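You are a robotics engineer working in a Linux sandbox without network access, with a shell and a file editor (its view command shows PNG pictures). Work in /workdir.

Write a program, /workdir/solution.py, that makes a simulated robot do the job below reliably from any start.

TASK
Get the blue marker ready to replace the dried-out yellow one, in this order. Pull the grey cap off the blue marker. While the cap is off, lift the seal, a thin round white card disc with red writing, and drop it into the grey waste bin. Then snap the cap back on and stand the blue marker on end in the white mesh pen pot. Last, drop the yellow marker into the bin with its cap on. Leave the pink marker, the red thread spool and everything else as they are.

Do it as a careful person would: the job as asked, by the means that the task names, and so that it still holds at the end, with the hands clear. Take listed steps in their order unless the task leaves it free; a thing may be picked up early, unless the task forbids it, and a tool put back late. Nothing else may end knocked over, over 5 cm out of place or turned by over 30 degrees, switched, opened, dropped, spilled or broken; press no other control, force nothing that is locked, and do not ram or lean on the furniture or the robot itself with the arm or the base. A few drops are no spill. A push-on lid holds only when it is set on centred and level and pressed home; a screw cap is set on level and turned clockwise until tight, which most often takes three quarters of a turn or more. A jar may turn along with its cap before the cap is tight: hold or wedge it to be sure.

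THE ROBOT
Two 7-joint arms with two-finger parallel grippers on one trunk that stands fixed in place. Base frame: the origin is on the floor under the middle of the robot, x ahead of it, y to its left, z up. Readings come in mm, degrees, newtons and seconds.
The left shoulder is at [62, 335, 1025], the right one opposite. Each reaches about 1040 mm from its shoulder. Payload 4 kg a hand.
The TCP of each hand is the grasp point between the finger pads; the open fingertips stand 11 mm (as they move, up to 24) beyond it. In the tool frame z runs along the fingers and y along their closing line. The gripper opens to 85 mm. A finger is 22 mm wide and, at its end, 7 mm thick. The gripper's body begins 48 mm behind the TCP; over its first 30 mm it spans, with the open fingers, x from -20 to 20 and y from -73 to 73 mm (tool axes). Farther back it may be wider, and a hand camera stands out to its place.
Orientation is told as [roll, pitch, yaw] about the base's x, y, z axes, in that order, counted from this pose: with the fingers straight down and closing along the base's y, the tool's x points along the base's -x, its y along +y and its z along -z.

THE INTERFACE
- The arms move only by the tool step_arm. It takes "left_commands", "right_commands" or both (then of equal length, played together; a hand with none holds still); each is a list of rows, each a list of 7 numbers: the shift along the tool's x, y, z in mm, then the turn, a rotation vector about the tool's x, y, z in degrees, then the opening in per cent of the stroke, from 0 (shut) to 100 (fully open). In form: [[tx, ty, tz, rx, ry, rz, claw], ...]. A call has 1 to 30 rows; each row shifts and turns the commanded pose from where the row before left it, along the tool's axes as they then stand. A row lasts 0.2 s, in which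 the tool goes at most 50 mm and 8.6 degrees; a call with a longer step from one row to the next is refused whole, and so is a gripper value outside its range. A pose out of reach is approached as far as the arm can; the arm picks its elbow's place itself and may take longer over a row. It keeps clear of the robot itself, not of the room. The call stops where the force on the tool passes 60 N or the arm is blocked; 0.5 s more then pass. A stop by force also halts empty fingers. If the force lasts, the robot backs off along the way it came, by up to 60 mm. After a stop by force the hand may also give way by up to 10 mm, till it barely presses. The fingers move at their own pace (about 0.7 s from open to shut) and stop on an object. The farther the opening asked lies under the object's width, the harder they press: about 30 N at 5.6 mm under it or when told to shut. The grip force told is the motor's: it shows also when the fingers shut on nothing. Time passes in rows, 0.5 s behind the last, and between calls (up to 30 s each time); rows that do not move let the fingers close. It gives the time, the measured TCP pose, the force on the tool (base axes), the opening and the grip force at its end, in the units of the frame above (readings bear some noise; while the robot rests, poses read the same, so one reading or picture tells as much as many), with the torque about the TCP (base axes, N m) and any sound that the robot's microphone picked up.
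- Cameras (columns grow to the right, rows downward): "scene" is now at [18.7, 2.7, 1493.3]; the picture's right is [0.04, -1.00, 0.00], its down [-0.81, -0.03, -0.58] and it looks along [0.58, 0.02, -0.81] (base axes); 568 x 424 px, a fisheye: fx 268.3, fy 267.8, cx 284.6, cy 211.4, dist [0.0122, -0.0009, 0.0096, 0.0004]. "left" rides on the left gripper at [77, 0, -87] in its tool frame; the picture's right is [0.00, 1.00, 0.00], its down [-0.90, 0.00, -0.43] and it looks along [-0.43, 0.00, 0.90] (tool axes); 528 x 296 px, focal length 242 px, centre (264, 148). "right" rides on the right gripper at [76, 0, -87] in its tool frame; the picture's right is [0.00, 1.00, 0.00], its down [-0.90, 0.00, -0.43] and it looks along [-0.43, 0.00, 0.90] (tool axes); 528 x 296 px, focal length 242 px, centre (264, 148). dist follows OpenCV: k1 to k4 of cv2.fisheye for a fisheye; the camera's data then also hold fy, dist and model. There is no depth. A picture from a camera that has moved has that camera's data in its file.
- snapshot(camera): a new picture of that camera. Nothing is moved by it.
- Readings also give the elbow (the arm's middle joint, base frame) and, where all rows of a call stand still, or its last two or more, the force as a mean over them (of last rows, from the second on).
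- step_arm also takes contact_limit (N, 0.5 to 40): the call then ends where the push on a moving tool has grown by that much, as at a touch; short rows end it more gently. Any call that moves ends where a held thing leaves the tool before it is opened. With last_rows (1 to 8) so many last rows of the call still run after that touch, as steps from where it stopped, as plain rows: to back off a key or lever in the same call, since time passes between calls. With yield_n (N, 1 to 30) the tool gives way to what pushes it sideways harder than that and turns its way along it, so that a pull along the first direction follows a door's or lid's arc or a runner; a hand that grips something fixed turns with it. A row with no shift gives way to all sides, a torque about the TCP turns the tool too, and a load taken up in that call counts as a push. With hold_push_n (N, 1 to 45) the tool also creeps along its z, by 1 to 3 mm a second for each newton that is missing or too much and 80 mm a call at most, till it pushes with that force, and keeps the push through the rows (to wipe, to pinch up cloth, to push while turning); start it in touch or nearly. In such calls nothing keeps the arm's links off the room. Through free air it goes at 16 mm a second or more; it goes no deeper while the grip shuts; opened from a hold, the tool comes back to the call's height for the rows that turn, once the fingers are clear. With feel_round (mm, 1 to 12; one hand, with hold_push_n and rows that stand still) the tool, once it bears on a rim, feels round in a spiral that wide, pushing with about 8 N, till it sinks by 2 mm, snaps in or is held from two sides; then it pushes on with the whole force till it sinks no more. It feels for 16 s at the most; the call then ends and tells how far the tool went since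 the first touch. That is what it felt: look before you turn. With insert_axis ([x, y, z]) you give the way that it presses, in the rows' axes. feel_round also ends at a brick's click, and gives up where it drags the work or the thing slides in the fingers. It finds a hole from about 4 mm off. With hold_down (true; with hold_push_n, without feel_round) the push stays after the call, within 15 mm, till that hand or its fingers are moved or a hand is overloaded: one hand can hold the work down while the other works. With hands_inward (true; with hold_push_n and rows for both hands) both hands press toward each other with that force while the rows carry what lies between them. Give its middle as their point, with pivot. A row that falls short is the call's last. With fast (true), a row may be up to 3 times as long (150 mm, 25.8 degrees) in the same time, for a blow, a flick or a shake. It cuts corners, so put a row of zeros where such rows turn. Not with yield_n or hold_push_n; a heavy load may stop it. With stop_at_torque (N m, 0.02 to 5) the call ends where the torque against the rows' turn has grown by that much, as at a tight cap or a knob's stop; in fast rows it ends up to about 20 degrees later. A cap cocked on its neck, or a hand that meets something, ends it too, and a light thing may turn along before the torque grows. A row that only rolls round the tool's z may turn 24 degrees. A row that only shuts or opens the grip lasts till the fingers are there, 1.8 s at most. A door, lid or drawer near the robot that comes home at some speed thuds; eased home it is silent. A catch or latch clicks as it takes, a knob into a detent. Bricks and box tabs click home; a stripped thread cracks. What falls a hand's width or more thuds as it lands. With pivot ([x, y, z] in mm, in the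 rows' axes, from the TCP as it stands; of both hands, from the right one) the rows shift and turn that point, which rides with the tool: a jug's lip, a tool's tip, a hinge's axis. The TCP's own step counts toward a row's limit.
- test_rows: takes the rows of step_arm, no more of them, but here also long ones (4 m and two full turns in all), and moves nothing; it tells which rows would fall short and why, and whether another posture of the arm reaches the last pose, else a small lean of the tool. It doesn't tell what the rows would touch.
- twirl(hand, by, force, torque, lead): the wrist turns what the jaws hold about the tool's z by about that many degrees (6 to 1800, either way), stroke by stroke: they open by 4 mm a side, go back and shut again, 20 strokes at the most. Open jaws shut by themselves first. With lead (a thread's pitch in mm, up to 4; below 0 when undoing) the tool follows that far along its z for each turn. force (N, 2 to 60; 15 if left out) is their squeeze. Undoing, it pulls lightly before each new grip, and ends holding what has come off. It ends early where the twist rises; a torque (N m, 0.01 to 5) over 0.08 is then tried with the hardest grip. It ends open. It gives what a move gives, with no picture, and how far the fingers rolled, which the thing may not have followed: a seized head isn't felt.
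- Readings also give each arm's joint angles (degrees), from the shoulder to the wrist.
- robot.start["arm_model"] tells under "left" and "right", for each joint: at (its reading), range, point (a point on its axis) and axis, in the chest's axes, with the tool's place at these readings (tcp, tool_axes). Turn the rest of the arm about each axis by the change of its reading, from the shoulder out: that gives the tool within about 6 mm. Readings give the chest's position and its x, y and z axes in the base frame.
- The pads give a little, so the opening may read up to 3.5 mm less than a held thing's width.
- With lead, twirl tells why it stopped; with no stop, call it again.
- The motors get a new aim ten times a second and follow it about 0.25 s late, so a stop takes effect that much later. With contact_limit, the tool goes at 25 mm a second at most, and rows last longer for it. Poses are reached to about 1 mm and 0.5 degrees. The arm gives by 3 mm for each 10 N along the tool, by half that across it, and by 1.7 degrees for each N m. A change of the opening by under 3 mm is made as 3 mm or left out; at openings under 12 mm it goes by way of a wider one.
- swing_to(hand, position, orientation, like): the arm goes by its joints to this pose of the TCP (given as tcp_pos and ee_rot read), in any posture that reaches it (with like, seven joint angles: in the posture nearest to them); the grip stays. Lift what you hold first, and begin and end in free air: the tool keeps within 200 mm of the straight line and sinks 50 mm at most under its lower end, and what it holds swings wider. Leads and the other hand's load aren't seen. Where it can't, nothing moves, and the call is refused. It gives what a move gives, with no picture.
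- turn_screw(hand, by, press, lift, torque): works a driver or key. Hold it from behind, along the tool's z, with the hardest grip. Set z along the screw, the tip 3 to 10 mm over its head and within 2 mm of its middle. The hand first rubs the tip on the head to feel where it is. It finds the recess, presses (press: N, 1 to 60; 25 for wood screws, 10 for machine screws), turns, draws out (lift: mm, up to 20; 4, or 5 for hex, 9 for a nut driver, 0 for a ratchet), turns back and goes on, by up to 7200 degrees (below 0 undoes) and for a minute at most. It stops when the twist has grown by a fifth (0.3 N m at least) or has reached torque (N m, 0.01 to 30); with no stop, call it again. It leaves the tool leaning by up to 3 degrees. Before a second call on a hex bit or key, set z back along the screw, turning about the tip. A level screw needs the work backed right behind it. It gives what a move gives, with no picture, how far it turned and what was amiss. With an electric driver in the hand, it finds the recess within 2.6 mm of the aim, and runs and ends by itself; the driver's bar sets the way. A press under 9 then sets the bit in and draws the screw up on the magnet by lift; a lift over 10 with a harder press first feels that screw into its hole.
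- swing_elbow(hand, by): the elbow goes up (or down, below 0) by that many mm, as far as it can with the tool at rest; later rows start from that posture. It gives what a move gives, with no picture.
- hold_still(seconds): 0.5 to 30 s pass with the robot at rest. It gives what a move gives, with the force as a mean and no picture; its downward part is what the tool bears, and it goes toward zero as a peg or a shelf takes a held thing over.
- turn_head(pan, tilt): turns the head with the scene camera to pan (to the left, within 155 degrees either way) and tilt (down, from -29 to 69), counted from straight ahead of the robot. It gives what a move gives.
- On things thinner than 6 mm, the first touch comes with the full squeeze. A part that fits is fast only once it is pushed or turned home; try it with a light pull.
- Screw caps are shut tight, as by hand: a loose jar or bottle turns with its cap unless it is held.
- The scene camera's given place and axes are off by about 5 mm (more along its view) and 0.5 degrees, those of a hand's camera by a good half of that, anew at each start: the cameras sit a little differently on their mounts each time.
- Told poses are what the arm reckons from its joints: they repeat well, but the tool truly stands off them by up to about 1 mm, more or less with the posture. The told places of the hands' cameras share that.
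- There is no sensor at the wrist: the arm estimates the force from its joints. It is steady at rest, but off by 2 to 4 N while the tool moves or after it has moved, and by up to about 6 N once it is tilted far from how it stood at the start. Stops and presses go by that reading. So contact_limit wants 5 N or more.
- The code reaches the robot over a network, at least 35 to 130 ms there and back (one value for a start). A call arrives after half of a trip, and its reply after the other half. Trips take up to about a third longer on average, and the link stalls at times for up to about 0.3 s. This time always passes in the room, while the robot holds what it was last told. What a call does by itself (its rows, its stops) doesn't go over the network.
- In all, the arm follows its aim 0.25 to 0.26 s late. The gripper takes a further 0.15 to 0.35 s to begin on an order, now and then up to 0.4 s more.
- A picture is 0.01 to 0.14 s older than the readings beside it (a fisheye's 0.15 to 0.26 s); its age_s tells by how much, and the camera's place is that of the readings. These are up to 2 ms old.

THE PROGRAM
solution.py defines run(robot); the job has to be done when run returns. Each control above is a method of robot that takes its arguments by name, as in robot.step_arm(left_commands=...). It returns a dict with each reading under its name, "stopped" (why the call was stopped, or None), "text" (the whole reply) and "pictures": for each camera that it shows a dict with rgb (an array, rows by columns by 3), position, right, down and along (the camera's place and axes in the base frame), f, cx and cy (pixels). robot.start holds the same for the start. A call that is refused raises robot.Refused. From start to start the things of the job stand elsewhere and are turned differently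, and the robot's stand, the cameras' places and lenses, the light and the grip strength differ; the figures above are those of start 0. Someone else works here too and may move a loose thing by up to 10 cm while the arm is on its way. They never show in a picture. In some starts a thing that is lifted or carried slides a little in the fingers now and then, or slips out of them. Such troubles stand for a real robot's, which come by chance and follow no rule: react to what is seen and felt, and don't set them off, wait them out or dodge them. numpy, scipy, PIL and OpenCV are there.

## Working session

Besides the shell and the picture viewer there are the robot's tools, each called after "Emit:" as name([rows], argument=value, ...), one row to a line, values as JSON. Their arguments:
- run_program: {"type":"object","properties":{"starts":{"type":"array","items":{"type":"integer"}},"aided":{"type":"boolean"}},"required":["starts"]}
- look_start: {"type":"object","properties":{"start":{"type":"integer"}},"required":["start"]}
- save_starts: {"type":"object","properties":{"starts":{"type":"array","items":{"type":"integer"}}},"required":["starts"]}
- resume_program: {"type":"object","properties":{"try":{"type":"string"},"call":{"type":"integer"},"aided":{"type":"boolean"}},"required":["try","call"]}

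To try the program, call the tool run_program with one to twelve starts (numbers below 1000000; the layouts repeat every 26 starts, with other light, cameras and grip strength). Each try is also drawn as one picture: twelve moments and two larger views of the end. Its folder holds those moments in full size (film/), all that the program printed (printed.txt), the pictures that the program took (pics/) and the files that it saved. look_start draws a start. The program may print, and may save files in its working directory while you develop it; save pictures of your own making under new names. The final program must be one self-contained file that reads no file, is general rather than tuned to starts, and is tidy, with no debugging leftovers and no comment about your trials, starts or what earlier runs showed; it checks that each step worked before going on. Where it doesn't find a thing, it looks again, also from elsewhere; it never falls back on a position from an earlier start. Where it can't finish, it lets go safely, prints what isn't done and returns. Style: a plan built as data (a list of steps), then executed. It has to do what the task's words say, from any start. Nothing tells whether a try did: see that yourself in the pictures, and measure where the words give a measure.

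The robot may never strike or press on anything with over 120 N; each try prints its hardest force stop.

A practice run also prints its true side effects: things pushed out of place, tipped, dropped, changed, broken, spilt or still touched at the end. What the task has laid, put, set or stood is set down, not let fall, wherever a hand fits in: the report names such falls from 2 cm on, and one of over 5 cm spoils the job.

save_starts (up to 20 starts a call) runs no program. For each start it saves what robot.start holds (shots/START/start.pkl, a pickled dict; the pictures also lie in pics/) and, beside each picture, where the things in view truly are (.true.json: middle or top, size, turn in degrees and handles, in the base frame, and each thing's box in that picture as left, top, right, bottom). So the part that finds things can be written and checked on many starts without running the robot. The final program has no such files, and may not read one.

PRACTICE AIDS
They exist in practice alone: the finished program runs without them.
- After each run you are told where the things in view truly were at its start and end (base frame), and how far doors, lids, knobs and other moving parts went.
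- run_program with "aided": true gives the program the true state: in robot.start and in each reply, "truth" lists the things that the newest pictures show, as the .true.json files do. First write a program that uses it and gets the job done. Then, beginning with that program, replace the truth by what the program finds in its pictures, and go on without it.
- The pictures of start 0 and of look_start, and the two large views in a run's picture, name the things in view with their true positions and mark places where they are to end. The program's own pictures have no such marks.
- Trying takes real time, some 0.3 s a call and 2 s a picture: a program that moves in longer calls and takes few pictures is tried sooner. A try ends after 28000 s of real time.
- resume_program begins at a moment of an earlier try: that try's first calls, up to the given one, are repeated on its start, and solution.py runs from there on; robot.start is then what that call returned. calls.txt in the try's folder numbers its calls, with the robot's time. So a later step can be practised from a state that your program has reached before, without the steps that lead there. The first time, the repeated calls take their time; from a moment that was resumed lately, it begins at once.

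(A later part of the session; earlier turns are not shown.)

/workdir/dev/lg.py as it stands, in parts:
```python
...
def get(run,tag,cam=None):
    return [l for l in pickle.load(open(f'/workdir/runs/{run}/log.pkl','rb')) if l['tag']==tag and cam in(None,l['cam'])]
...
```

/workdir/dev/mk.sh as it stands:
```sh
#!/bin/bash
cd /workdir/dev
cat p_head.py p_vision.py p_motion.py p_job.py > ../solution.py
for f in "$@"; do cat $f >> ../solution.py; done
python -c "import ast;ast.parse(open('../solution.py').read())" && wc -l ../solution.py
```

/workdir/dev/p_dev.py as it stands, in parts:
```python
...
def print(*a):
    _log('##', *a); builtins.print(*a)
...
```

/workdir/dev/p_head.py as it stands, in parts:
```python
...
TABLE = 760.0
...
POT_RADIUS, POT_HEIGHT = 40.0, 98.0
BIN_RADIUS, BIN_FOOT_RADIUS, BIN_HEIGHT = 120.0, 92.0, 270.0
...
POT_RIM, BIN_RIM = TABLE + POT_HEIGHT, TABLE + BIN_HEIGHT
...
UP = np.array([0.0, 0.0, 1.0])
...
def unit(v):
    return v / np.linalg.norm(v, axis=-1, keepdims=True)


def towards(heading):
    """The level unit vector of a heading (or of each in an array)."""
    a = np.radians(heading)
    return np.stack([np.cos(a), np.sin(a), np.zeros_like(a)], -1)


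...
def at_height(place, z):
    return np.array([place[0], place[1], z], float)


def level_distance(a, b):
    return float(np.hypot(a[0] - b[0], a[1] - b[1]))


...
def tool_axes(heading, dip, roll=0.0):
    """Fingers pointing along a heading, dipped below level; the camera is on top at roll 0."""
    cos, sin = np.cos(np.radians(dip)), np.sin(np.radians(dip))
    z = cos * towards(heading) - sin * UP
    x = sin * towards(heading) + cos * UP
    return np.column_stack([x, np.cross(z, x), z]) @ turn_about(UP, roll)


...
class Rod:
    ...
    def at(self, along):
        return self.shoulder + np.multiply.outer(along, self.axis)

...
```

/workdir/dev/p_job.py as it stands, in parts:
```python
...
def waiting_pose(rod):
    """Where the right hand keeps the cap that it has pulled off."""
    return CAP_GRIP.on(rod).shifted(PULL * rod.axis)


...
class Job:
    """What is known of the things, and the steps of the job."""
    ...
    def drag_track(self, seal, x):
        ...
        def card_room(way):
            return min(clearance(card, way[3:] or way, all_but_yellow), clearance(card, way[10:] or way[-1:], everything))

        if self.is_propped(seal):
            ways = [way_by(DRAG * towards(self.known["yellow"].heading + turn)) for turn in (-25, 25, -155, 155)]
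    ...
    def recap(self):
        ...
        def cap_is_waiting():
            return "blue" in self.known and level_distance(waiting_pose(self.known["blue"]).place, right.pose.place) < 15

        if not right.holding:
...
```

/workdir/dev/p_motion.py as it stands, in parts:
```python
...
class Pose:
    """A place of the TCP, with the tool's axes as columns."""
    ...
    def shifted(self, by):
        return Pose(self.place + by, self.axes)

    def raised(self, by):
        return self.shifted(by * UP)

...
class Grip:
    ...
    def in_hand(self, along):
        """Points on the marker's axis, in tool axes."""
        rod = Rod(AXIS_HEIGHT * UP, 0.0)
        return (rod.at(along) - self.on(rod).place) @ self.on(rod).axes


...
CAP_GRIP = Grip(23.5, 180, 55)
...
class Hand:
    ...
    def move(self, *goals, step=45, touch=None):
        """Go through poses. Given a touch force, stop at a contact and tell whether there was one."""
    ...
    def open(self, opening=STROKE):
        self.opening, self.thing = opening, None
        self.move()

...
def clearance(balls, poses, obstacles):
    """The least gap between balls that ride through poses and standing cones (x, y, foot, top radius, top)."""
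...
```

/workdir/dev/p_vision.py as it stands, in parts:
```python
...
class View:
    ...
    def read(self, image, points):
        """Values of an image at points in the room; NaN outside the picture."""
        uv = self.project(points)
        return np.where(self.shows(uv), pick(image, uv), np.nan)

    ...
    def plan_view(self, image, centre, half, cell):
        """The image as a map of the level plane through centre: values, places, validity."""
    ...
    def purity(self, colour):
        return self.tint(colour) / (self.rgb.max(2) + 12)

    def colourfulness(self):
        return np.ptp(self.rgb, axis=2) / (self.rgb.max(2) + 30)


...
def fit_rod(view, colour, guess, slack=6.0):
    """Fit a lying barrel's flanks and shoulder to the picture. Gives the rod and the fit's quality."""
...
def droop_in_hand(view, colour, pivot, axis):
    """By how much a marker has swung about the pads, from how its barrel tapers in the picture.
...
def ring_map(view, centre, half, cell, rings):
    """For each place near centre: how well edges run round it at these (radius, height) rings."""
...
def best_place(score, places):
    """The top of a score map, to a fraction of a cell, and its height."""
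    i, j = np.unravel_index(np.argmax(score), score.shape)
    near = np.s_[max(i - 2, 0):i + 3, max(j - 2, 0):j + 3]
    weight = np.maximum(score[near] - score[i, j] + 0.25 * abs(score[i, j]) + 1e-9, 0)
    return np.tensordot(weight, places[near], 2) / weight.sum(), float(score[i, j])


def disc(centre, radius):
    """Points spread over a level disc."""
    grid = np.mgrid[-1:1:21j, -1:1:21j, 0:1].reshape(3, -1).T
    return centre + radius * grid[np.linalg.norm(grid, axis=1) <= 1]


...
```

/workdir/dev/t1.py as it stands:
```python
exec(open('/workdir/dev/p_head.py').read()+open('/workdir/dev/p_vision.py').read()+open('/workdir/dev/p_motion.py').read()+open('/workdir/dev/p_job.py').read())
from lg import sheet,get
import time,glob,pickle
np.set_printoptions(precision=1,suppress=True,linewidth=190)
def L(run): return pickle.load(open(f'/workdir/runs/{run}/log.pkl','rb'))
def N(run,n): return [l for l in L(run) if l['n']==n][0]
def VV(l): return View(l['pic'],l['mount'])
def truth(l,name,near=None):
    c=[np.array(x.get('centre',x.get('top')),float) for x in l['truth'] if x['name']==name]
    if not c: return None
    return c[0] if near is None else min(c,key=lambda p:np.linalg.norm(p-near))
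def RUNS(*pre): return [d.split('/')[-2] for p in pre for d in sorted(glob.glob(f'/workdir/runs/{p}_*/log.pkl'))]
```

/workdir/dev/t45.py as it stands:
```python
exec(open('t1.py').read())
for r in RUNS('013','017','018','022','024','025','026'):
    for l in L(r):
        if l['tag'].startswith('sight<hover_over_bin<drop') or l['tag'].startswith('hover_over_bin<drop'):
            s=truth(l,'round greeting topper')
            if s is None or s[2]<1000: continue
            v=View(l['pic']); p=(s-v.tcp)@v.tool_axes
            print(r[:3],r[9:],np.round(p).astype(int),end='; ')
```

Emit:
run_program(starts=[154,155,156,157,158,159,160,161], aided=true)

```text
start 154: the program ran to its end; ended at 249 s after 220 calls; force stops 0; side effects: none; picture: runs/027_start154/film.png
truly, at the start (base frame, mm): marker middle [600.0, -102.0, 768.0], turned -90.0 degrees; round greeting topper middle [600.0, 40.0, 803.0], turned -90.0 degrees; pen pot top [553.0, -303.0, 764.0], turned -103.0 degrees; marker middle [580.0, 138.0, 768.0], turned -90.0 degrees
truly, at the end (base frame, mm): marker middle [556.0, -304.0, 829.0], turned 114.0 degrees; round greeting topper middle [498.0, 453.0, 764.0], turned -100.0 degrees; bin top [528.0, 464.0, 764.0], turned 79.0 degrees; pen pot top [553.0, -303.0, 764.0], turned -103.0 degrees; marker middle [534.0, 474.0, 772.0], turned 104.0 degrees; marker cap middle [556.0, -304.0, 886.0], turned 114.0 degrees; waste bin middle [528.0, 464.0, 895.0], turned 79.0 degrees; pen pot middle [553.0, -303.0, 809.0], turned -103.0 degrees
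truly, parts that move: gift box lip turns from 0 (shut) to 36 (open) degrees: -0 at the start, -0 to -0 on the way, -0 at the end; tapered flap turns from 90 (shut) to -2 (open) degrees: -2 at the start, -2 to -2 on the way, -2 at the end; gift box side turns from 0 (shut) to 10 (open) degrees: 0 at the start, 0 to 0 on the way, 0 at the end; square flap turns from 90 (shut) to 6 (open) degrees: 6 at the start, 6 to 6 on the way, 6 at the end; rhinestone pack end turns from -30 (shut) to 30 (open) degrees: 16.5 at the start, 16.5 to 16.5 on the way, 16.5 at the end; gift box lip turns from 0 (shut) to 36 (open) degrees: -0 at the start, -0 to -0 on the way, -0 at the end; gift box lip turns from 0 (shut) to 36 (open) degrees: -0 at the start, -0 to -0 on the way, -0 at the end; card blank front turns from 0 (shut) to 150 (open) degrees: 30 at the start, 30 to 30 on the way, 30 at the end
FAULT ['drop', 'seal', 3]
Could not drop the seal into the bin: INJECTED: the held thing left the tool.
The job is done.

start 155: the program ran to its end; ended at 396 s after 316 calls; force stops 0; side effects: none; picture: runs/027_start155/film.png
truly, at the start (base frame, mm): marker middle [650.0, -152.0, 768.0], turned -90.0 degrees; round greeting topper middle [650.0, -10.0, 803.0], turned -90.0 degrees; pen pot top [675.0, -340.0, 764.0], turned 73.0 degrees; marker middle [630.0, 88.0, 768.0], turned -90.0 degrees
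truly, at the end (base frame, mm): marker middle [676.0, -343.0, 829.0], turned 155.0 degrees; round greeting topper middle [619.0, 299.0, 764.0], turned -104.0 degrees; bin top [626.0, 303.0, 764.0], turned 0.0 degrees; pen pot top [675.0, -340.0, 764.0], turned 73.0 degrees; marker middle [679.0, 299.0, 773.0], turned 173.0 degrees; marker cap middle [676.0, -343.0, 886.0], turned 155.0 degrees; waste bin middle [626.0, 303.0, 895.0], turned 0.0 degrees; pen pot middle [675.0, -340.0, 809.0], turned 73.0 degrees
truly, parts that move: gift box lip turns from 0 (shut) to 36 (open) degrees: -0 at the start, -0 to -0 on the way, -0 at the end; tapered flap turns from 90 (shut) to -2 (open) degrees: -2 at the start, -2 to -2 on the way, -2 at the end; square flap turns from 90 (shut) to 6 (open) degrees: 6 at the start, 6 to 6 on the way, 6 at the end; gift box side turns from 0 (shut) to 10 (open) degrees: 0 at the start, 0 to 0 on the way, 0 at the end; gift box lip turns from 0 (shut) to 36 (open) degrees: -0 at the start, -0 to -0 on the way, -0 at the end; rhinestone pack end turns from -30 (shut) to 30 (open) degrees: 16.5 at the start, 16.5 to 16.5 on the way, 16.5 at the end; gift box lip turns from 0 (shut) to 36 (open) degrees: -0 at the start, -0 to -0 on the way, -0 at the end
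FAULT ['drop', 'seal', 7]
Could not drop the seal into the bin: INJECTED: the held thing left the tool.
Could not drop the seal into the bin: the fingers missed the seal.
Could not stand the blue marker in the pen pot: stopped in row 4 (right hand): the held thing left the tool; the commanded pose is now the measured one.
The job is done.

start 156: the program ran to its end; ended at 234 s after 188 calls; force stops 0; side effects: none; picture: runs/027_start156/film.png
truly, at the start (base frame, mm): marker middle [650.0, -152.0, 768.0], turned -90.0 degrees; round greeting topper middle [650.0, -10.0, 803.0], turned -90.0 degrees; pen pot top [545.0, -432.0, 764.0], turned -119.0 degrees; marker middle [630.0, 88.0, 768.0], turned -90.0 degrees
truly, at the end (base frame, mm): marker middle [546.0, -429.0, 829.0], turned 99.0 degrees; round greeting topper middle [586.0, 301.0, 764.0], turned -74.0 degrees; bin top [610.0, 300.0, 764.0], turned -90.0 degrees; pen pot top [545.0, -432.0, 764.0], turned -119.0 degrees; marker middle [630.0, 305.0, 772.0], turned 168.0 degrees; marker cap middle [546.0, -429.0, 886.0], turned 99.0 degrees; waste bin middle [610.0, 300.0, 895.0], turned -90.0 degrees; pen pot middle [545.0, -432.0, 809.0], turned -119.0 degrees
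truly, parts that move: gift box lip turns from 0 (shut) to 36 (open) degrees: -0 at the start, -0 to -0 on the way, -0 at the end; tapered flap turns from 90 (shut) to -2 (open) degrees: -2 at the start, -2 to -2 on the way, -2 at the end; gift box side turns from 0 (shut) to 10 (open) degrees: 0 at the start, 0 to 0 on the way, 0 at the end; square flap turns from 90 (shut) to 6 (open) degrees: 6 at the start, 6 to 6 on the way, 6 at the end; rhinestone pack end turns from -30 (shut) to 30 (open) degrees: 16.5 at the start, 16.5 to 16.5 on the way, 16.5 at the end; gift box lip turns from 0 (shut) to 36 (open) degrees: -0 at the start, -0 to -0 on the way, -0 at the end; gift box lip turns from 0 (shut) to 36 (open) degrees: -0 at the start, -0 to -0 on the way, -0 at the end
FAULT ['drop', 'seal', 12]
Could not drop the seal into the bin: INJECTED: the held thing left the tool.
The job is done.

start 157: the program ran to its end; ended at 219 s after 177 calls; force stops 0; side effects: none; picture: runs/027_start157/film.png
truly, at the start (base frame, mm): marker middle [550.0, -152.0, 768.0], turned -90.0 degrees; round greeting topper middle [550.0, -10.0, 803.0], turned -90.0 degrees; pen pot top [421.0, -492.0, 764.0], turned 15.0 degrees; marker middle [530.0, 88.0, 768.0], turned -90.0 degrees; waste bin middle [489.0, 364.0, 895.0], turned 178.0 degrees
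truly, at the end (base frame, mm): marker middle [421.0, -495.0, 829.0], turned 86.0 degrees; round greeting topper middle [457.0, 361.0, 764.0], turned -64.0 degrees; bin top [489.0, 364.0, 764.0], turned 178.0 degrees; pen pot top [421.0, -492.0, 764.0], turned 15.0 degrees; marker middle [503.0, 376.0, 772.0], turned -176.0 degrees; marker cap middle [421.0, -495.0, 886.0], turned 86.0 degrees; waste bin middle [489.0, 364.0, 895.0], turned 178.0 degrees; pen pot middle [421.0, -492.0, 809.0], turned 15.0 degrees; marker cap middle [507.0, 319.0, 772.0], turned -176.0 degrees
truly, parts that move: gift box lip turns from 0 (shut) to 36 (open) degrees: -0 at the start, -0 to -0 on the way, -0 at the end; tapered flap turns from 90 (shut) to -2 (open) degrees: -2 at the start, -2 to -2 on the way, -2 at the end; gift box side turns from 0 (shut) to 10 (open) degrees: 0 at the start, 0 to 0 on the way, 0 at the end; square flap turns from 90 (shut) to 6 (open) degrees: 6 at the start, 6 to 6 on the way, 6 at the end; rhinestone pack end turns from -30 (shut) to 30 (open) degrees: 16.5 at the start, 16.5 to 16.5 on the way, 16.5 at the end; gift box lip turns from 0 (shut) to 36 (open) degrees: -0 at the start, -0 to -0 on the way, -0 at the end; gift box lip turns from 0 (shut) to 36 (open) degrees: -0 at the start, -0 to -0 on the way, -0 at the end; card blank front turns from 0 (shut) to 150 (open) degrees: 30 at the start, 30 to 30 on the way, 30 at the end
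FAULT ['drop', 'seal', 5]
Could not drop the seal into the bin: INJECTED: the held thing left the tool.
The job is done.

start 158: the program ran to its end; ended at 256 s after 214 calls; force stops 0; side effects: none; picture: runs/027_start158/film.png
truly, at the start (base frame, mm): marker middle [550.0, -102.0, 768.0], turned -90.0 degrees; round greeting topper middle [550.0, 40.0, 803.0], turned -90.0 degrees; pen pot top [620.0, -282.0, 764.0], turned 6.0 degrees; marker middle [530.0, 138.0, 768.0], turned -90.0 degrees
truly, at the end (base frame, mm): marker middle [619.0, -284.0, 829.0], turned 115.0 degrees; round greeting topper middle [461.0, 472.0, 764.0], turned 93.0 degrees; bin top [519.0, 449.0, 764.0], turned -174.0 degrees; marker middle [504.0, 456.0, 772.0], turned -52.0 degrees; marker cap middle [619.0, -284.0, 886.0], turned 115.0 degrees; waste bin middle [519.0, 449.0, 895.0], turned -174.0 degrees; pen pot middle [620.0, -282.0, 809.0], turned 6.0 degrees
truly, parts that move: gift box lip turns from 0 (shut) to 36 (open) degrees: -0 at the start, -0 to -0 on the way, -0 at the end; tapered flap turns from 90 (shut) to -2 (open) degrees: -2 at the start, -2 to -2 on the way, -2 at the end; gift box side turns from 0 (shut) to 10 (open) degrees: 0 at the start, 0 to 0 on the way, 0 at the end; square flap turns from 90 (shut) to 6 (open) degrees: 6 at the start, 6 to 6 on the way, 6 at the end; gift box lip turns from 0 (shut) to 36 (open) degrees: -0 at the start, -0 to -0 on the way, -0 at the end; rhinestone pack end turns from -30 (shut) to 30 (open) degrees: 16.5 at the start, 16.5 to 16.5 on the way, 16.5 at the end; gift box lip turns from 0 (shut) to 36 (open) degrees: -0 at the start, -0 to -0 on the way, -0 at the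 end; card blank front turns from 0 (shut) to 150 (open) degrees: 30 at the start, 30 to 30 on the way, 30 at the end
FAULT ['drop', 'seal', 8]
Could not drop the seal into the bin: INJECTED: the held thing left the tool.
Could not drop the seal into the bin: stopped in row 17 (left hand): the held thing left the tool; the commanded pose is now the measured one.
The job is done.

start 159: the program ran to its end; ended at 258 s after 220 calls; force stops 0; side effects: none; picture: runs/027_start159/film.png
truly, at the start (base frame, mm): marker middle [600.0, -152.0, 768.0], turned -90.0 degrees; round greeting topper middle [600.0, -10.0, 803.0], turned -90.0 degrees; pen pot top [683.0, -312.0, 764.0], turned 104.0 degrees; marker middle [580.0, 88.0, 768.0], turned -90.0 degrees
truly, at the end (base frame, mm): marker middle [685.0, -316.0, 829.0], turned 112.0 degrees; round greeting topper middle [491.0, 377.0, 764.0], turned -102.0 degrees; bin top [525.0, 383.0, 764.0], turned 86.0 degrees; pen pot top [683.0, -312.0, 764.0], turned 104.0 degrees; marker middle [563.0, 386.0, 772.0], turned -12.0 degrees; waste bin middle [525.0, 383.0, 895.0], turned 86.0 degrees; marker cap middle [685.0, -316.0, 886.0], turned 112.0 degrees; pen pot middle [683.0, -312.0, 809.0], turned 104.0 degrees
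truly, parts that move: gift box lip turns from 0 (shut) to 36 (open) degrees: -0 at the start, -0 to -0 on the way, -0 at the end; tapered flap turns from 90 (shut) to -2 (open) degrees: -2 at the start, -2 to -2 on the way, -2 at the end; square flap turns from 90 (shut) to 6 (open) degrees: 6 at the start, 6 to 6 on the way, 6 at the end; gift box side turns from 0 (shut) to 10 (open) degrees: 0 at the start, 0 to 0 on the way, 0 at the end; gift box lip turns from 0 (shut) to 36 (open) degrees: -0 at the start, -0 to -0 on the way, -0 at the end; rhinestone pack end turns from -30 (shut) to 30 (open) degrees: 16.5 at the start, 16.5 to 16.5 on the way, 16.5 at the end; gift box lip turns from 0 (shut) to 36 (open) degrees: -0 at the start, -0 to -0 on the way, -0 at the end; card blank front turns from 0 (shut) to 150 (open) degrees: 30 at the start, 30 to 30 on the way, 30 at the end
FAULT ['drop', 'seal', 7]
Could not drop the seal into the bin: INJECTED: the held thing left the tool.
The job is done.

start 160: the program ran to its end; ended at 214 s after 184 calls; force stops 0; side effects: none; picture: runs/027_start160/film.png
truly, at the start (base frame, mm): marker middle [650.0, -202.0, 768.0], turned -90.0 degrees; round greeting topper middle [650.0, -60.0, 803.0], turned -90.0 degrees; pen pot top [505.0, -462.0, 764.0], turned -9.0 degrees; marker middle [630.0, 38.0, 768.0], turned -90.0 degrees; waste bin middle [567.0, 264.0, 895.0], turned 92.0 degrees
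truly, at the end (base frame, mm): marker middle [506.0, -458.0, 829.0], turned 94.0 degrees; round greeting topper middle [544.0, 269.0, 764.0], turned -77.0 degrees; bin top [567.0, 264.0, 764.0], turned 92.0 degrees; pen pot top [505.0, -462.0, 764.0], turned -9.0 degrees; marker middle [554.0, 272.0, 772.0], turned -46.0 degrees; marker cap middle [506.0, -458.0, 886.0], turned 94.0 degrees; waste bin middle [567.0, 264.0, 895.0], turned 92.0 degrees; pen pot middle [505.0, -462.0, 809.0], turned -9.0 degrees
truly, parts that move: gift box lip turns from 0 (shut) to 36 (open) degrees: -0 at the start, -0 to -0 on the way, -0 at the end; tapered flap turns from 90 (shut) to -2 (open) degrees: -2 at the start, -2 to -2 on the way, -2 at the end; gift box side turns from 0 (shut) to 10 (open) degrees: 0 at the start, 0 to 0 on the way, 0 at the end; square flap turns from 90 (shut) to 6 (open) degrees: 6 at the start, 6 to 6 on the way, 6 at the end; rhinestone pack end turns from -30 (shut) to 30 (open) degrees: 16.5 at the start, 16.5 to 16.5 on the way, 16.5 at the end; gift box lip turns from 0 (shut) to 36 (open) degrees: -0 at the start, -0 to -0 on the way, -0 at the end; gift box lip turns from 0 (shut) to 36 (open) degrees: -0 at the start, -0 to -0 on the way, -0 at the end; card blank front turns from 0 (shut) to 150 (open) degrees: 30 at the start, 30 to 30 on the way, 30 at the end
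FAULT ['drop', 'seal', 11]
Could not drop the seal into the bin: INJECTED: the held thing left the tool.
The job is done.

start 161: the program ran to its end; ended at 229 s after 191 calls; force stops 0; side effects: none; picture: runs/027_start161/film.png
truly, at the start (base frame, mm): marker middle [550.0, -152.0, 768.0], turned -90.0 degrees; round greeting topper middle [550.0, -10.0, 803.0], turned -90.0 degrees; pen pot top [466.0, -568.0, 764.0], turned -17.0 degrees; marker middle [530.0, 88.0, 768.0], turned -90.0 degrees
truly, at the end (base frame, mm): marker middle [467.0, -571.0, 829.0], turned 80.0 degrees; round greeting topper middle [469.0, 378.0, 764.0], turned -63.0 degrees; bin top [485.0, 383.0, 764.0], turned -107.0 degrees; pen pot top [466.0, -568.0, 764.0], turned -17.0 degrees; marker middle [506.0, 373.0, 772.0], turned -95.0 degrees; marker cap middle [467.0, -571.0, 886.0], turned 80.0 degrees; waste bin middle [485.0, 383.0, 895.0], turned -107.0 degrees; pen pot middle [466.0, -568.0, 809.0], turned -17.0 degrees; marker cap middle [499.0, 316.0, 772.0], turned -97.0 degrees
truly, parts that move: gift box lip turns from 0 (shut) to 36 (open) degrees: -0 at the start, -0 to -0 on the way, -0 at the end; tapered flap turns from 90 (shut) to -2 (open) degrees: -2 at the start, -2 to -2 on the way, -2 at the end; gift box side turns from 0 (shut) to 10 (open) degrees: 0 at the start, 0 to 0 on the way, 0 at the end; square flap turns from 90 (shut) to 6 (open) degrees: 6 at the start, 6 to 6 on the way, 6 at the end; rhinestone pack end turns from -30 (shut) to 30 (open) degrees: 16.5 at the start, 16.5 to 16.5 on the way, 16.5 at the end; gift box lip turns from 0 (shut) to 36 (open) degrees: -0 at the start, -0 to -0 on the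 way, -0 at the end; card blank front turns from 0 (shut) to 150 (open) degrees: 30 at the start, 30 to 30 on the way, 30 at the end
FAULT ['drop', 'seal', 14]
Could not drop the seal into the bin: INJECTED: the held thing left the tool.
The job is done.
```

```bash
cd /workdir/runs; grep -v " test " 027_start155/log.txt | grep -B12 -A14 "missed the seal" | grep "pinch_seal<bin\|shut\|##\|= sight\|= edge\|snap" | cut -c1-200; grep -h "shut<pinch" 027*/log.txt | cut -c1-150 | head -30; cd ../dev; sed -i "s/RUNS('013','017','018','022','024','025','026')/RUNS('027')/" t45.py; python t45.py
```

```text
138 snap left sight<look_at_seal<free_seal round gree[478, 38, 760]/-70.0/180 marker cap[555, -237, 768]/-141.0/90
   = sight  [477.8  36.9 760. ]
   = edge 470.5637963700603
140 l pinch_seal<bin_seal 186.4 [423.   16.2 777.8] F [2.5, 0.4, 0.0] w 43.9 q [ 96  72  25 106  66  54 -77]
141 l pinch_seal<bin_seal 188.0 [447.1  25.  778.4] F [2.6, 0.9, 0.4] w 43.9 q [ 94  72  26 107  68  51 -78]
142 l shut<pinch_seal<bin_seal 189.6 [446.9  24.7 778.4] F [2.6, 0.8, 0.3] w 0.5 q [ 94  72  26 107  69  51 -78]
143 l pinch_seal<bin_seal 191.6 [501.5  25.3 903.5] F [1.9, -0.2, -0.4] w 0.0 q [ 73  38  19 107  61  43 -38] heard: thud
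## Could not drop the seal into the bin: the fingers missed the seal.
152 snap left sight<hover_over_bin<is_binned round gree[560, 51, 760]/-59.0/0
   = sight  [ 626.6  300.7 1030. ]
155 snap left look_from<locate<sight
63 l shut<pinch_seal<bin_seal 67.4 [565.7  27.3 818.6] F [1.3, -0.5, 0.1] w 0.5 q [ 98  86  64 102  28  19 -36]
126 l shut<pinch_seal<bin_seal 145.9 [395.6   1.7 778. ] F [0.4, 0.7, -0.6] w 0.5 q [ 94  70  17 104  66  61 -77]
64 l shut<pinch_seal<bin_seal 91.7 [613.4 -11.  818.2] F [1.5, 1.7, 0.2] w 0.5 q [ 96  93  72 109  -4 -14  -1]
142 l shut<pinch_seal<bin_seal 189.6 [446.9  24.7 778.4] F [2.6, 0.8, 0.3] w 0.5 q [ 94  72  26 107  69  51 -78]
190 l shut<pinch_seal<bin_seal 252.4 [446.4  36.4 778. ] F [2.6, -0.4, 0.7] w 0.5 q [ 94  72  27 109  70  50 -80]
41 l shut<pinch_seal<bin_seal 46.1 [616.6 -21.9 817.9] F [-0.8, -1.3, 1.1] w 0.4 q [ 93  90  70  87   7  25 -14]
107 l shut<pinch_seal<bin_seal 135.5 [446.7  44.9 778.1] F [0.2, -1.8, 2.0] w 0.4 q [ 93  72  26 110  71  50 -82]
41 l shut<pinch_seal<bin_seal 48.9 [515.3 -23.5 818.5] F [0.3, -0.7, -3.0] w 0.4 q [ 95  74  43  96  54  41 -55]
96 l shut<pinch_seal<bin_seal 121.4 [346.  -33.7 777.9] F [-0.1, -0.9, -3.5] w 0.4 q [ 93  70   6  97  64  74 -75]
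63 l shut<pinch_seal<bin_seal 69.3 [514.9  25.5 817.8] F [-3.6, 0.6, 1.3] w 0.4 q [ 95  73  43 105  64  37 -67]
129 l shut<pinch_seal<bin_seal 154.8 [345.8  -4.6 777.4] F [-2.2, 0.9, 1.4] w 0.4 q [ 92  69   5 103  66  73 -81]
64 l shut<pinch_seal<bin_seal 85.7 [566.  -22.  818.4] F [4.6, -2.9, -1.3] w 0.3 q [ 99  87  66  92  15  27 -22]
130 l shut<pinch_seal<bin_seal 162.7 [396.3 -63.2 777.5] F [1.9, -3.3, 1.4] w 0.3 q [ 94  72  18  91  60  66 -65]
43 l shut<pinch_seal<bin_seal 48.4 [615.1 -71.5 818.9] F [-1.4, 1.1, 1.0] w 0.4 q [ 91  88  66  77  12  35 -17]
103 l shut<pinch_seal<bin_seal 123.1 [ 446.2 -109.9  778.1] F [-0.8, 1.5, 0.7] w 0.4 q [ 96  78  32  79  48  59 -50]
41 l shut<pinch_seal<bin_seal 45.4 [515.1 -22.9 818.7] F [0.0, 0.5, 5.5] w 0.3 q [ 95  74  43  96  54  41 -55]
107 l shut<pinch_seal<bin_seal 135.6 [345.9 115.4 777.8] F [1.1, 1.1, 7.5] w 0.3 q [  91   70    3  125   75   67 -104]
027 154 [ 0  1 45]; 027 155 [ 0  0 46]; 027 156 [-1  1 39]; 027 157 [-2  1 45]; 027 159 [ 1 -1 45]; 027 160 [ 1  0 40]; 027 161 [ 0  0 44]; 
```

```bash
cd /workdir/dev; cat x3.py; grep -v " test " ../runs/027_start157/log.txt | grep -B8 -A3 "^96 " | cut -c1-170; sed -n 92,98p ../runs/027_start157/calls.txt | cut -c1-120
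```

```text
def _run(robot):
    job = Job(robot); R, Lh = job.right, job.left
    R.opening, R.thing, R.load, R.picked_up_at = 0, 'cap', rod_balls(CAP_GRIP, 'cap'), R.pose
    S = np.array([R.pose.place[0], R.pose.place[1] + 254.5, 803.])
    job.known.update(spool=S, blue=Rod(np.array([S[0], S[1] - 181, 768.]), -90.), bin=np.array([602,283,1030.]))
    succeeds('x', partial(job.go_home, Lh))
88 l open<slide_seal<free_seal 111.1 [374.4 -20.9 821.2] F [-0.7, 0.1, -2.2] w 85.1 q [49 37  2 99 -3 43 44]
   = slide_seal None 
91 l travel<sight<look_at_seal 112.6 [385.6 -51.4 897.9] F [0.6, 0.2, 0.3] w 85.1 q [51 34  2 88 -1 58 42]
92 snap left sight<look_at_seal<free_seal round gree[378, -21, 760]/-48.0/180
   = sight  [377.4 -21.8 760. ]
   = edge 369.68770863968325
94 l pinch_seal<bin_seal 118.0 [322.7 -42.1 777.6] F [-1.0, -2.4, -3.4] w 44.5 q [ 95  70   4  95  62  77 -75]
95 l pinch_seal<bin_seal 119.6 [345.8 -33.8 777.8] F [-0.2, -0.9, -3.7] w 44.5 q [ 93  70   6  97  64  74 -75]
96 l shut<pinch_seal<bin_seal 121.4 [346.  -33.7 777.9] F [-0.1, -0.9, -3.5] w 0.4 q [ 93  70   6  97  64  74 -75]
97 l pinch_seal<bin_seal 123.2 [400.7 -34.  903.7] F [1.5, -1.4, -2.0] w 0.4 q [ 74  39  -1 102  60  63 -46]
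100 l travel<carry_seal<bin_seal 128.1 [ 488.1  359.8 1130.7] F [-0.9, -0.4, -3.6] w 0.4 q [ 45 -14  24 122  58  43  15]
102 l travel<sight<hover_over_bin 131.2 [ 487.8  360.7 1131.1] F [-0.2, -1.5, -0.8] w 0.4 q [ 47  12  65  84 -13  80 104]
92 112.7 s snapshot
93 113.3 s test_rows
94 118.0 s step_arm
95 119.6 s step_arm
96 121.4 s step_arm
97 123.2 s step_arm
98 123.4 s test_rows
```

```bash
cd /workdir/dev; cat > x4.py <<'E'

def _run(robot):
    job = Job(robot); Lh = job.left; Lh.opening = 44
    def where(tag):
        r = robot.snapshot(camera='left'); s = [t for t in r['truth'] if 'topper' in t['name']]
        m = Lh.measured
        print(tag, m.place, s and (s[0]['centre'], s[0].get('tilt'), (np.array(s[0]['centre']) - m.place) @ m.axes))
    where('before')
    pose = Lh.pose
    Lh.move(pose.shifted(25 * towards(20)), step=5); pose = Lh.pose; where('in')
    for o in (30, 20, 12, 0):
        Lh.opening = o; Lh.move(); where(o)
    Lh.move(pose.raised(15)); where('up')
    Lh.move(Pose(pose.place + [55, 0, 70], tool_axes(20, 32, 90)), step=30); where('up2')
E
./mk.sh p_dev.py x4.py
```

```text
1441 ../solution.py
```

Emit:
resume_program(try="027_start157", call=94, aided=true)

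```text
start 157: the program ran to its end; ended at 128 s after 15 calls; force stops 0; side effects: topper is still touched; blue marker/cap is still touched; picture: runs/028_start157/film.png
truly, at the start (base frame, mm): marker middle [550.0, -152.0, 768.0], turned -90.0 degrees; round greeting topper middle [550.0, -10.0, 803.0], turned -90.0 degrees; pen pot top [421.0, -492.0, 764.0], turned 15.0 degrees; marker middle [530.0, 88.0, 768.0], turned -90.0 degrees; waste bin middle [489.0, 364.0, 895.0], turned 178.0 degrees
truly, at the end (base frame, mm): marker middle [551.0, -151.0, 768.0], turned -90.0 degrees; round greeting topper middle [437.0, -20.0, 825.0], turned -51.0 degrees; pen pot top [421.0, -492.0, 764.0], turned 15.0 degrees; marker middle [530.0, 88.0, 768.0], turned -90.0 degrees; marker cap middle [550.0, -259.0, 768.0], turned -13.0 degrees; marker cap middle [530.0, 31.0, 768.0], turned -90.0 degrees; thread spool middle [550.0, -10.0, 781.0], turned -90.0 degrees; bone folder middle [765.0, -267.0, 763.0], turned -139.0 degrees; unfinished gift box middle [758.0, -117.0, 780.0], turned 44.0 degrees; pack of red rhinestones middle [775.0, -384.0, 771.0], turned -64.0 degrees; gift box lip middle [745.0, -94.0, 783.0], turned to -0.0 degrees (shut 0.0, open 36.0); pen pot middle [421.0, -492.0, 809.0], turned 15.0 degrees; tapered flap middle [802.0, -152.0, 815.0], turned to -2.0 degrees (shut 90.0, open -2.0); gift box lip middle [771.0, -69.0, 783.0], turned to -0.0 degrees (shut 0.0, open 36.0); gift tag middle [700.0, -560.0, 760.0], turned -86.0 degrees; tape runner middle [895.0, -313.0, 774.0], turned -87.0 degrees
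truly, parts that move: gift box lip turns from 0 (shut) to 36 (open) degrees: -0 at the start, -0 to -0 on the way, -0 at the end; tapered flap turns from 90 (shut) to -2 (open) degrees: -2 at the start, -2 to -2 on the way, -2 at the end; gift box side turns from 0 (shut) to 10 (open) degrees: 0 at the start, 0 to 0 on the way, 0 at the end; square flap turns from 90 (shut) to 6 (open) degrees: 6 at the start, 6 to 6 on the way, 6 at the end; rhinestone pack end turns from -30 (shut) to 30 (open) degrees: 16.5 at the start, 16.5 to 16.5 on the way, 16.5 at the end; gift box lip turns from 0 (shut) to 36 (open) degrees: -0 at the start, -0 to -0 on the way, -0 at the end
before [322.5 -42.3 777.7] ([378.0, -21.0, 760.0], 180, array([-0.9,  0.8, 62. ]))
in [345.8 -33.4 778.4] ([378.0, -21.0, 760.0], 180, array([-0.6,  8.2, 38.2]))
30 [345.6 -33.5 778.6] ([378.0, -21.0, 760.0], 180, array([-0.6,  8.3, 38.5]))
20 [345.6 -33.5 778.5] ([380.0, -20.0, 762.0], 175, array([-0.9,  5.7, 40.1]))
12 [345.6 -33.5 778.5] ([381.0, -20.0, 764.0], 171, array([-0.5,  3.5, 40.4]))
0 [345.6 -33.5 778.6] ([382.0, -20.0, 767.0], 163, array([-0.2,  0.5, 40.5]))
up [345.9 -34.3 793.2] ([382.0, -20.0, 782.0], 163, array([-1. ,  0.1, 40.4]))
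up2 [400.6 -33.7 848.3] ([437.0, -20.0, 825.0], 149, array([-0.5, -1. , 45.3]))
```

```bash
cd /workdir/dev; cat > x4.py <<'E'

def _run(robot):
    job = Job(robot); Lh = job.left; Lh.opening = 44
    def where(tag):
        r = robot.snapshot(camera='left'); s = [t for t in r['truth'] if 'topper' in t['name']]
        m = Lh.measured
        print(tag, m.place, Lh.readings['left_gripper_force'], s and (s[0].get('tilt'), (np.array(s[0]['centre']) - m.place) @ m.axes))
    pose = Lh.pose
    Lh.move(pose.shifted(25 * towards(20)), step=5); pose = Lh.pose
    Lh.opening = 0; Lh.move(); where('shut')
    for k in range(1, 5):
        Lh.move(pose.shifted([10 * k, 0, 20 * k]), step=5); where('slow up')
    Lh.move(Pose(Lh.pose.place, tool_axes(20, 32, 90))); where('turn')
    Lh.move(Lh.pose.raised(60), step=30); where('fast up')
    Lh.move(Pose(Lh.pose.place, tool_axes(20, 60, 90))); where('turn')
E
./mk.sh p_dev.py x4.py
```

```text
1442 ../solution.py
```

Emit:
resume_program(try="027_start157", call=94, aided=true)

```text
start 157: the program ran to its end; ended at 133 s after 17 calls; force stops 0; side effects: topper is still touched; blue marker/cap is still touched; picture: runs/029_start157/film.png
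truly, at the start (base frame, mm): marker middle [550.0, -152.0, 768.0], turned -90.0 degrees; round greeting topper middle [550.0, -10.0, 803.0], turned -90.0 degrees; pen pot top [421.0, -492.0, 764.0], turned 15.0 degrees; marker middle [530.0, 88.0, 768.0], turned -90.0 degrees; waste bin middle [489.0, 364.0, 895.0], turned 178.0 degrees
truly, at the end (base frame, mm): marker middle [551.0, -151.0, 768.0], turned -90.0 degrees; pen pot top [421.0, -492.0, 764.0], turned 15.0 degrees; marker middle [530.0, 88.0, 768.0], turned -90.0 degrees; marker cap middle [550.0, -259.0, 768.0], turned -11.0 degrees; bone folder middle [765.0, -267.0, 763.0], turned -139.0 degrees; thread spool middle [550.0, -10.0, 781.0], turned -90.0 degrees; marker cap middle [530.0, 31.0, 768.0], turned -90.0 degrees; unfinished gift box middle [758.0, -117.0, 780.0], turned 44.0 degrees; pack of red rhinestones middle [775.0, -384.0, 771.0], turned -64.0 degrees; gift box lip middle [745.0, -94.0, 783.0], turned to -0.0 degrees (shut 0.0, open 36.0); pen pot middle [421.0, -492.0, 809.0], turned 15.0 degrees; tapered flap middle [802.0, -152.0, 815.0], turned to -2.0 degrees (shut 90.0, open -2.0); gift box lip middle [771.0, -69.0, 783.0], turned to -0.0 degrees (shut 0.0, open 36.0); gift tag middle [700.0, -560.0, 760.0], turned -86.0 degrees; tape runner middle [895.0, -313.0, 774.0], turned -87.0 degrees; marker middle [885.0, -359.0, 768.0], turned 172.0 degrees
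truly, parts that move: gift box lip turns from 0 (shut) to 36 (open) degrees: -0 at the start, -0 to -0 on the way, -0 at the end; gift box lip turns from 0 (shut) to 36 (open) degrees: -0 at the start, -0 to -0 on the way, -0 at the end; tapered flap turns from 90 (shut) to -2 (open) degrees: -2 at the start, -2 to -2 on the way, -2 at the end
shut [345.9 -33.7 777.8] 23.7 (164, array([-0.8,  0.1, 39.2]))
slow up [356.1 -33.8 797.8] 23.5 (163, array([-0.9,  0. , 39. ]))
slow up [366.1 -34.  818.7] 23.0 (163, array([-1.1,  0.9, 39.4]))
slow up [376.  -33.8 838.7] 23.4 (163, array([-0.9, -0.1, 39.1]))
slow up [386.  -34.4 859. ] 23.5 (163, array([-1.5,  0.2, 39.4]))
turn [385.4 -34.2 858.4] 23.3 (147, array([-1. , -0.3, 38.7]))
fast up [386.  -34.2 919.1] 23.7 (147, array([-0.9,  0.1, 39.4]))
turn [386.3 -34.6 918.8] 23.5 (119, array([-1.1,  0.1, 38.9]))
```

```bash
cd /workdir/dev; cat > x4.py <<'E'

def _run(robot):
    job = Job(robot); Lh = job.left; Lh.opening = 44
    def where(tag):
        r = robot.snapshot(camera='left'); s = [t for t in r['truth'] if 'topper' in t['name']]
        m = Lh.measured
        print(tag, m.place, Lh.readings['left_gripper_force'], s and (s[0].get('tilt'), (np.array(s[0]['centre']) - m.place) @ m.axes))
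    pose = Lh.pose
    Lh.move(pose.shifted(25 * towards(20)), step=5); pose = Lh.pose
    Lh.opening = 0; Lh.move(); where('shut')
    Lh.move(pose.raised(15)); where('up')
    out = Pose(pose.place + [55, 0, 70], tool_axes(20, 32, 90))
    Lh.move(out, step=8); where('slow out')
    for k in range(2):
        Lh.move(pose.raised(25), step=30); where('fast back')
        Lh.move(out, step=30); where('fast out')
    Lh.move(out.shifted([0, 100, 200]), step=45); where('fast far')
E
./mk.sh p_dev.py x4.py
```

```text
1444 ../solution.py
```

Emit:
resume_program(try="027_start157", call=94, aided=true)

```text
start 157: the program ran to its end; ended at 133 s after 17 calls; force stops 0; side effects: topper is still touched; blue marker/cap is still touched; picture: runs/030_start157/film.png
truly, at the start (base frame, mm): marker middle [550.0, -152.0, 768.0], turned -90.0 degrees; round greeting topper middle [550.0, -10.0, 803.0], turned -90.0 degrees; pen pot top [421.0, -492.0, 764.0], turned 15.0 degrees; marker middle [530.0, 88.0, 768.0], turned -90.0 degrees; waste bin middle [489.0, 364.0, 895.0], turned 178.0 degrees
truly, at the end (base frame, mm): marker middle [551.0, -151.0, 768.0], turned -90.0 degrees; round greeting topper middle [436.0, 80.0, 1024.0], turned -52.0 degrees; pen pot top [421.0, -492.0, 764.0], turned 15.0 degrees; marker middle [530.0, 88.0, 768.0], turned -90.0 degrees; marker cap middle [550.0, -259.0, 768.0], turned -11.0 degrees; bone folder middle [765.0, -267.0, 763.0], turned -139.0 degrees; thread spool middle [550.0, -10.0, 781.0], turned -90.0 degrees; unfinished gift box middle [758.0, -117.0, 780.0], turned 44.0 degrees; pack of red rhinestones middle [775.0, -384.0, 771.0], turned -64.0 degrees; gift box lip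 middle [745.0, -94.0, 783.0], turned to -0.0 degrees (shut 0.0, open 36.0); pen pot middle [421.0, -492.0, 809.0], turned 15.0 degrees; tapered flap middle [802.0, -152.0, 815.0], turned to -2.0 degrees (shut 90.0, open -2.0); marker cap middle [530.0, 31.0, 768.0], turned -90.0 degrees; gift box lip middle [771.0, -69.0, 783.0], turned to -0.0 degrees (shut 0.0, open 36.0); gift tag middle [700.0, -560.0, 760.0], turned -86.0 degrees; tape runner middle [895.0, -313.0, 774.0], turned -87.0 degrees
truly, parts that move: gift box lip turns from 0 (shut) to 36 (open) degrees: -0 at the start, -0 to -0 on the way, -0 at the end; gift box lip turns from 0 (shut) to 36 (open) degrees: -0 at the start, -0 to -0 on the way, -0 at the end; tapered flap turns from 90 (shut) to -2 (open) degrees: -2 at the start, -2 to -2 on the way, -2 at the end
shut [345.9 -33.7 777.8] 23.7 (164, array([-0.8,  0.1, 39.2]))
up [346.  -33.8 793.6] 23.8 (163, array([-0.9, -0.2, 39.1]))
slow out [400.8 -34.7 848.1] 23.0 (147, array([-1.2,  0.1, 39.7]))
fast back [346.3 -33.4 803.5] 23.5 (162, array([-1. ,  0.4, 44.4]))
fast out [400.5 -35.1 848.6] 24.3 (146, array([-1.4, -0. , 44.1]))
fast back [346.4 -33.6 803.4] 23.9 (163, array([-1.5,  0.8, 43.4]))
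fast out [401.  -33.9 847.5] 23.5 (146, array([-0.5,  0.7, 43.3]))
fast far [ 401.7   66.7 1047.6] 24.1 (146, array([-0.7,  0.3, 43.7]))
```

```bash
cd /workdir/dev; ./mk.sh; awk 'length>120{print FILENAME": "FNR": "length}' p_head.py p_vision.py p_motion.py p_job.py; python - <<'E'
import ast,re,collections
src=open('/workdir/solution.py').read(); t=ast.parse(src)
names=set()
for n in ast.walk(t):
    if isinstance(n,(ast.FunctionDef,ast.ClassDef)): names.add(n.name)
    if isinstance(n,ast.Name) and isinstance(n.ctx,ast.Store): names.add(n.id)
    if isinstance(n,ast.Attribute) and isinstance(n.ctx,ast.Store): names.add(n.attr)
    if isinstance(n,(ast.Import,ast.ImportFrom)): names|={a.asname or a.name for a in n.names}
    if isinstance(n,ast.arg): names.add(n.arg)
print([n for n in names if len(re.findall(r'\b'+n+r'\b',src))<2])
print(re.findall(r'.*(?:DBG|truth|open\(\'|debug|start \d).*',src))
E
grep -n "^ *#" ../solution.py
```

```text
1351 ../solution.py
p_job.py: 408: 122
p_job.py: 541: 121
[]
[]
20:# The workplace and its things.
32:# The hand, in its tool frame.
39:# How the hands work.
49:# What the pictures must show.
61:# ---------------------------------------------------------------- geometry
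142:# ------------------------------------------------------------------ vision
546:# ------------------------------------------------------------------ motion
611:# For each hand: where it rests and looks from, its posture there, and a pose that all ways can pass.
725:# ----------------------------------------------------------------- the job
783:    # ----- looking
857:    # ----- getting about
932:    # ----- handling markers
1065:    # ----- the pen pot
1105:    # ----- the seal and the bin
1235:    # ----- the steps
```

```bash
cd /workdir/dev; python - <<'E'
def sub(f,a,b):
    s=open(f).read(); assert s.count(a)==1,(f,a,s.count(a)); open(f,'w').write(s.replace(a,b))
sub('p_job.py','''            return min(clearance(card, way[3:] or way, all_but_yellow), clearance(card, way[10:] or way[-1:], everything))
''','''            return min(clearance(card, way[3:] or way, all_but_yellow),
                       clearance(card, way[10:] or way[-1:], everything))
''')
sub('p_job.py','''            return "blue" in self.known and level_distance(waiting_pose(self.known["blue"]).place, right.pose.place) < 15
''','''            rod = self.known.get("blue")
            return rod is not None and level_distance(waiting_pose(rod).place, right.pose.place) < 15
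''')
E
cat > t46.py <<'E'
exec(open('t1.py').read())
from multiprocessing import Pool
from numpy import array
import warnings; warnings.simplefilter('ignore')
def one(r):
    out=[]; ls=L(r)
    for i,l in enumerate(ls):
        t=l['tag']; 
        if l['cam']=='scene': continue
        try: K=eval(l['known'])
        except Exception: continue
        def add(k,x): out.append((k,float(x),r,l['n']))
        if t.startswith('sight<hover_by_pot'):
            v=VV(l); c=K['pot']
            p,q=best_place(*ring_map(v,c,130,2,[(POT_RADIUS-1,POT_RIM),(POT_RADIUS-1,TABLE+4)])); add('pot q .33',q)
            f=disc(p,35); add('pot pale .6',((v.read(v.grey,f)>80)&(v.read(v.colourfulness(),f)<0.2)).mean())
            if 'lower' in t:
                axis = CAP_GRIP.in_hand(1) - CAP_GRIP.in_hand(0); d,q=droop_in_hand(v,'blue',CAP_GRIP.in_hand(18),axis); add('droop q .22',q); add('droop',d)
        elif t.startswith('lower_into_pot') and i+1<len(ls) and ls[i+1]['tag'].startswith('lower_into_pot') and (i+2>=len(ls) or not ls[i+2]['tag'].startswith('lower_into_pot')):
            v=VV(l); p,q=best_place(*ring_map(v,K['pot'],50,1,[(POT_RADIUS-1,POT_RIM)])); add('rim q .33',q); add('rim -dist 25',-level_distance(p,K['pot']))
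        elif t.startswith('sight<hover_over_bin'):
            v=VV(l); p,q=best_place(*ring_map(v,K['bin'],130,3,[(BIN_RADIUS-2,BIN_RIM)])); add('bin q .28',q)
            shade=np.log(v.grey+10); pattern=np.abs(cv2.GaussianBlur(shade,(0,0),1.2)-cv2.GaussianBlur(shade,(0,0),3))
            add('bin -tex .05',-np.median(np.nan_to_num(v.read(pattern,disc(p,95)),nan=1))/q)
            if 'is_binned' in t:
                s=truth(l,'round greeting topper'); inb=s is not None and level_distance(s,p)<100
                values,places,valid=v.plan_view(shade,at_height(p,TABLE+8),BIN_RADIUS,2); radius=np.where(valid,np.linalg.norm(places[...,:2]-p[:2],axis=-1),np.inf)
                edges=cv2.morphologyEx(cv2.GaussianBlur(values,(0,0),0.8),cv2.MORPH_GRADIENT,np.ones((3,3))); n=(edges[radius<BIN_FOOT_RADIUS-16]>0.2).sum()
                ys=[x for x in l['truth'] if x['name']=='marker' and level_distance(x['centre'],p)<100]
                if not ys: add('seal in 40' if inb else '-seal out 40',n if inb else -n)
                values,_,_=v.plan_view(v.purity('yellow'),at_height(p,TABLE+8),BIN_RADIUS,2); n=(values[radius<110]>0.45).sum()
                add('yellow in 80' if ys else '-yellow out',n if ys else -n)
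        elif t.startswith('watch<pull_cap'):
            v=VV(l); rod,q=fit_rod(v,'blue',K['blue']); add('pull q .3',q)
            spots=rod.at(np.linspace(20,24,5))[:,None]+np.linspace(-1.5,1.5,5)[:,None]*towards(rod.heading+90); add('nib .3',np.nan_to_num(v.read(v.purity('blue'),spots)).max())
        elif t.startswith('watch<cap_gap'):
            add('gap q .3',fit_rod(VV(l),'blue',K['blue'])[1])
        elif t.startswith('watch<take') and r[:3] in ('013','018','022','027'):
            nm='yellow' if 'yellow' in t else 'blue'
            if nm in K: add('take '+nm+' .3',fit_rod(VV(l),nm,K[nm])[1])
        elif t.startswith('pinch_seal') and 'seal' in K:
            v=VV(l); place=K['seal']; across=unit(np.cross(UP,place-v.origin))
            spots=place-np.linspace(22,32,5)[:,None,None]*UP+np.linspace(-9,9,7)[:,None]*across
            red=np.nan_to_num(v.read(v.purity('red'),np.array([spots+k*10*across for k in (-1,0,1)]))); add('spool .25',np.percentile(red,20,axis=(1,2)).max())
    return out
with Pool(2) as p: R=sum(p.map(one,RUNS('017','018','019','022','024','025','026','027')),[])
for k in sorted({x[0] for x in R}):
    A=sorted([x for x in R if x[0]==k],key=lambda x:x[1])
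    print(k,len(A),'median %.2f max %.2f'%(A[len(A)//2][1],A[-1][1]),' '.join(f'{x[1]:.2f}@{x[2][1:3]}/{x[2][9:]}/{x[3]}' for x in A[:5]))
E
time python t46.py
```

```text
-seal out 40 56 median 0.00 max 0.00 -15.00@19/120/55 -7.00@22/138/52 -7.00@27/154/74 -7.00@27/156/55 -6.00@17/120/54
-yellow out 119 median 0.00 max 0.00 0.00@17/104/54 0.00@17/104/116 0.00@17/104/152 0.00@17/104/177 0.00@17/120/54
bin -tex .05 285 median -0.01 max -0.00 -0.04@27/154/211 -0.04@24/144/176 -0.03@26/152/296 -0.03@27/156/179 -0.03@18/202/156
bin q .28 285 median 0.64 max 0.73 0.40@24/144/176 0.40@24/140/157 0.43@18/208/111 0.45@26/152/296 0.46@17/125/179
droop 61 median 0.50 max 2.00 -4.00@24/140/117 -4.00@24/140/122 -3.50@27/160/150 -2.50@18/201/89 -2.00@19/127/217
droop q .22 61 median 0.43 max 0.55 0.27@17/121/126 0.28@27/155/282 0.31@22/133/276 0.36@18/208/85 0.36@24/142/254
gap q .3 439 median 0.50 max 0.63 0.38@26/153/198 0.39@25/153/133 0.40@27/160/127 0.40@18/204/64 0.40@18/205/84
nib .3 60 median 0.65 max 0.68 0.61@17/121/39 0.62@22/132/51 0.63@18/208/29 0.63@24/145/37 0.63@26/152/128
pot pale .6 76 median 1.00 max 1.00 0.52@24/144/120 0.63@24/145/114 0.82@18/204/89 0.86@27/161/157 0.87@24/140/117
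pot q .33 76 median 0.55 max 0.66 0.21@24/140/117 0.26@24/144/120 0.36@24/145/114 0.44@26/152/209 0.46@26/149/214
pull q .3 60 median 0.43 max 0.47 0.39@25/153/97 0.40@24/140/39 0.40@22/135/29 0.40@17/125/29 0.41@22/137/37
rim -dist 25 50 median -1.83 max -0.40 -4.38@26/151/363 -3.22@17/124/239 -3.13@27/161/160 -3.09@22/134/168 -2.94@19/120/427
rim q .33 50 median 0.58 max 0.64 0.48@24/145/121 0.49@17/124/239 0.50@26/148/224 0.51@24/140/126 0.53@18/208/89
seal in 40 63 median 331.00 max 403.00 120.00@27/158/142 196.00@17/124/200 204.00@19/128/82 213.00@26/153/187 215.00@24/143/69
spool .25 59 median 0.53 max 0.55 0.51@24/143/51 0.52@26/153/107 0.52@25/148/107 0.52@19/130/39 0.52@17/121/48
take blue .3 152 median 0.47 max 0.63 0.36@18/206/201 0.36@18/202/76 0.37@18/200/56 0.38@27/158/147 0.38@22/134/133
take yellow .3 50 median 0.52 max 0.59 0.08@22/134/182 0.46@27/159/203 0.47@18/205/124 0.47@18/204/107 0.47@18/201/107
yellow in 80 51 median 401.00 max 450.00 269.00@18/202/194 284.00@24/140/169 297.00@18/209/121 303.00@18/205/138 303.00@25/151/179
real	0m24.309s
user	0m45.382s
sys	0m2.178s
```

```bash
cd /workdir/dev; ./mk.sh; mkdir -p bak4; cp p_*.py bak4/
```

```text
1353 ../solution.py
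```

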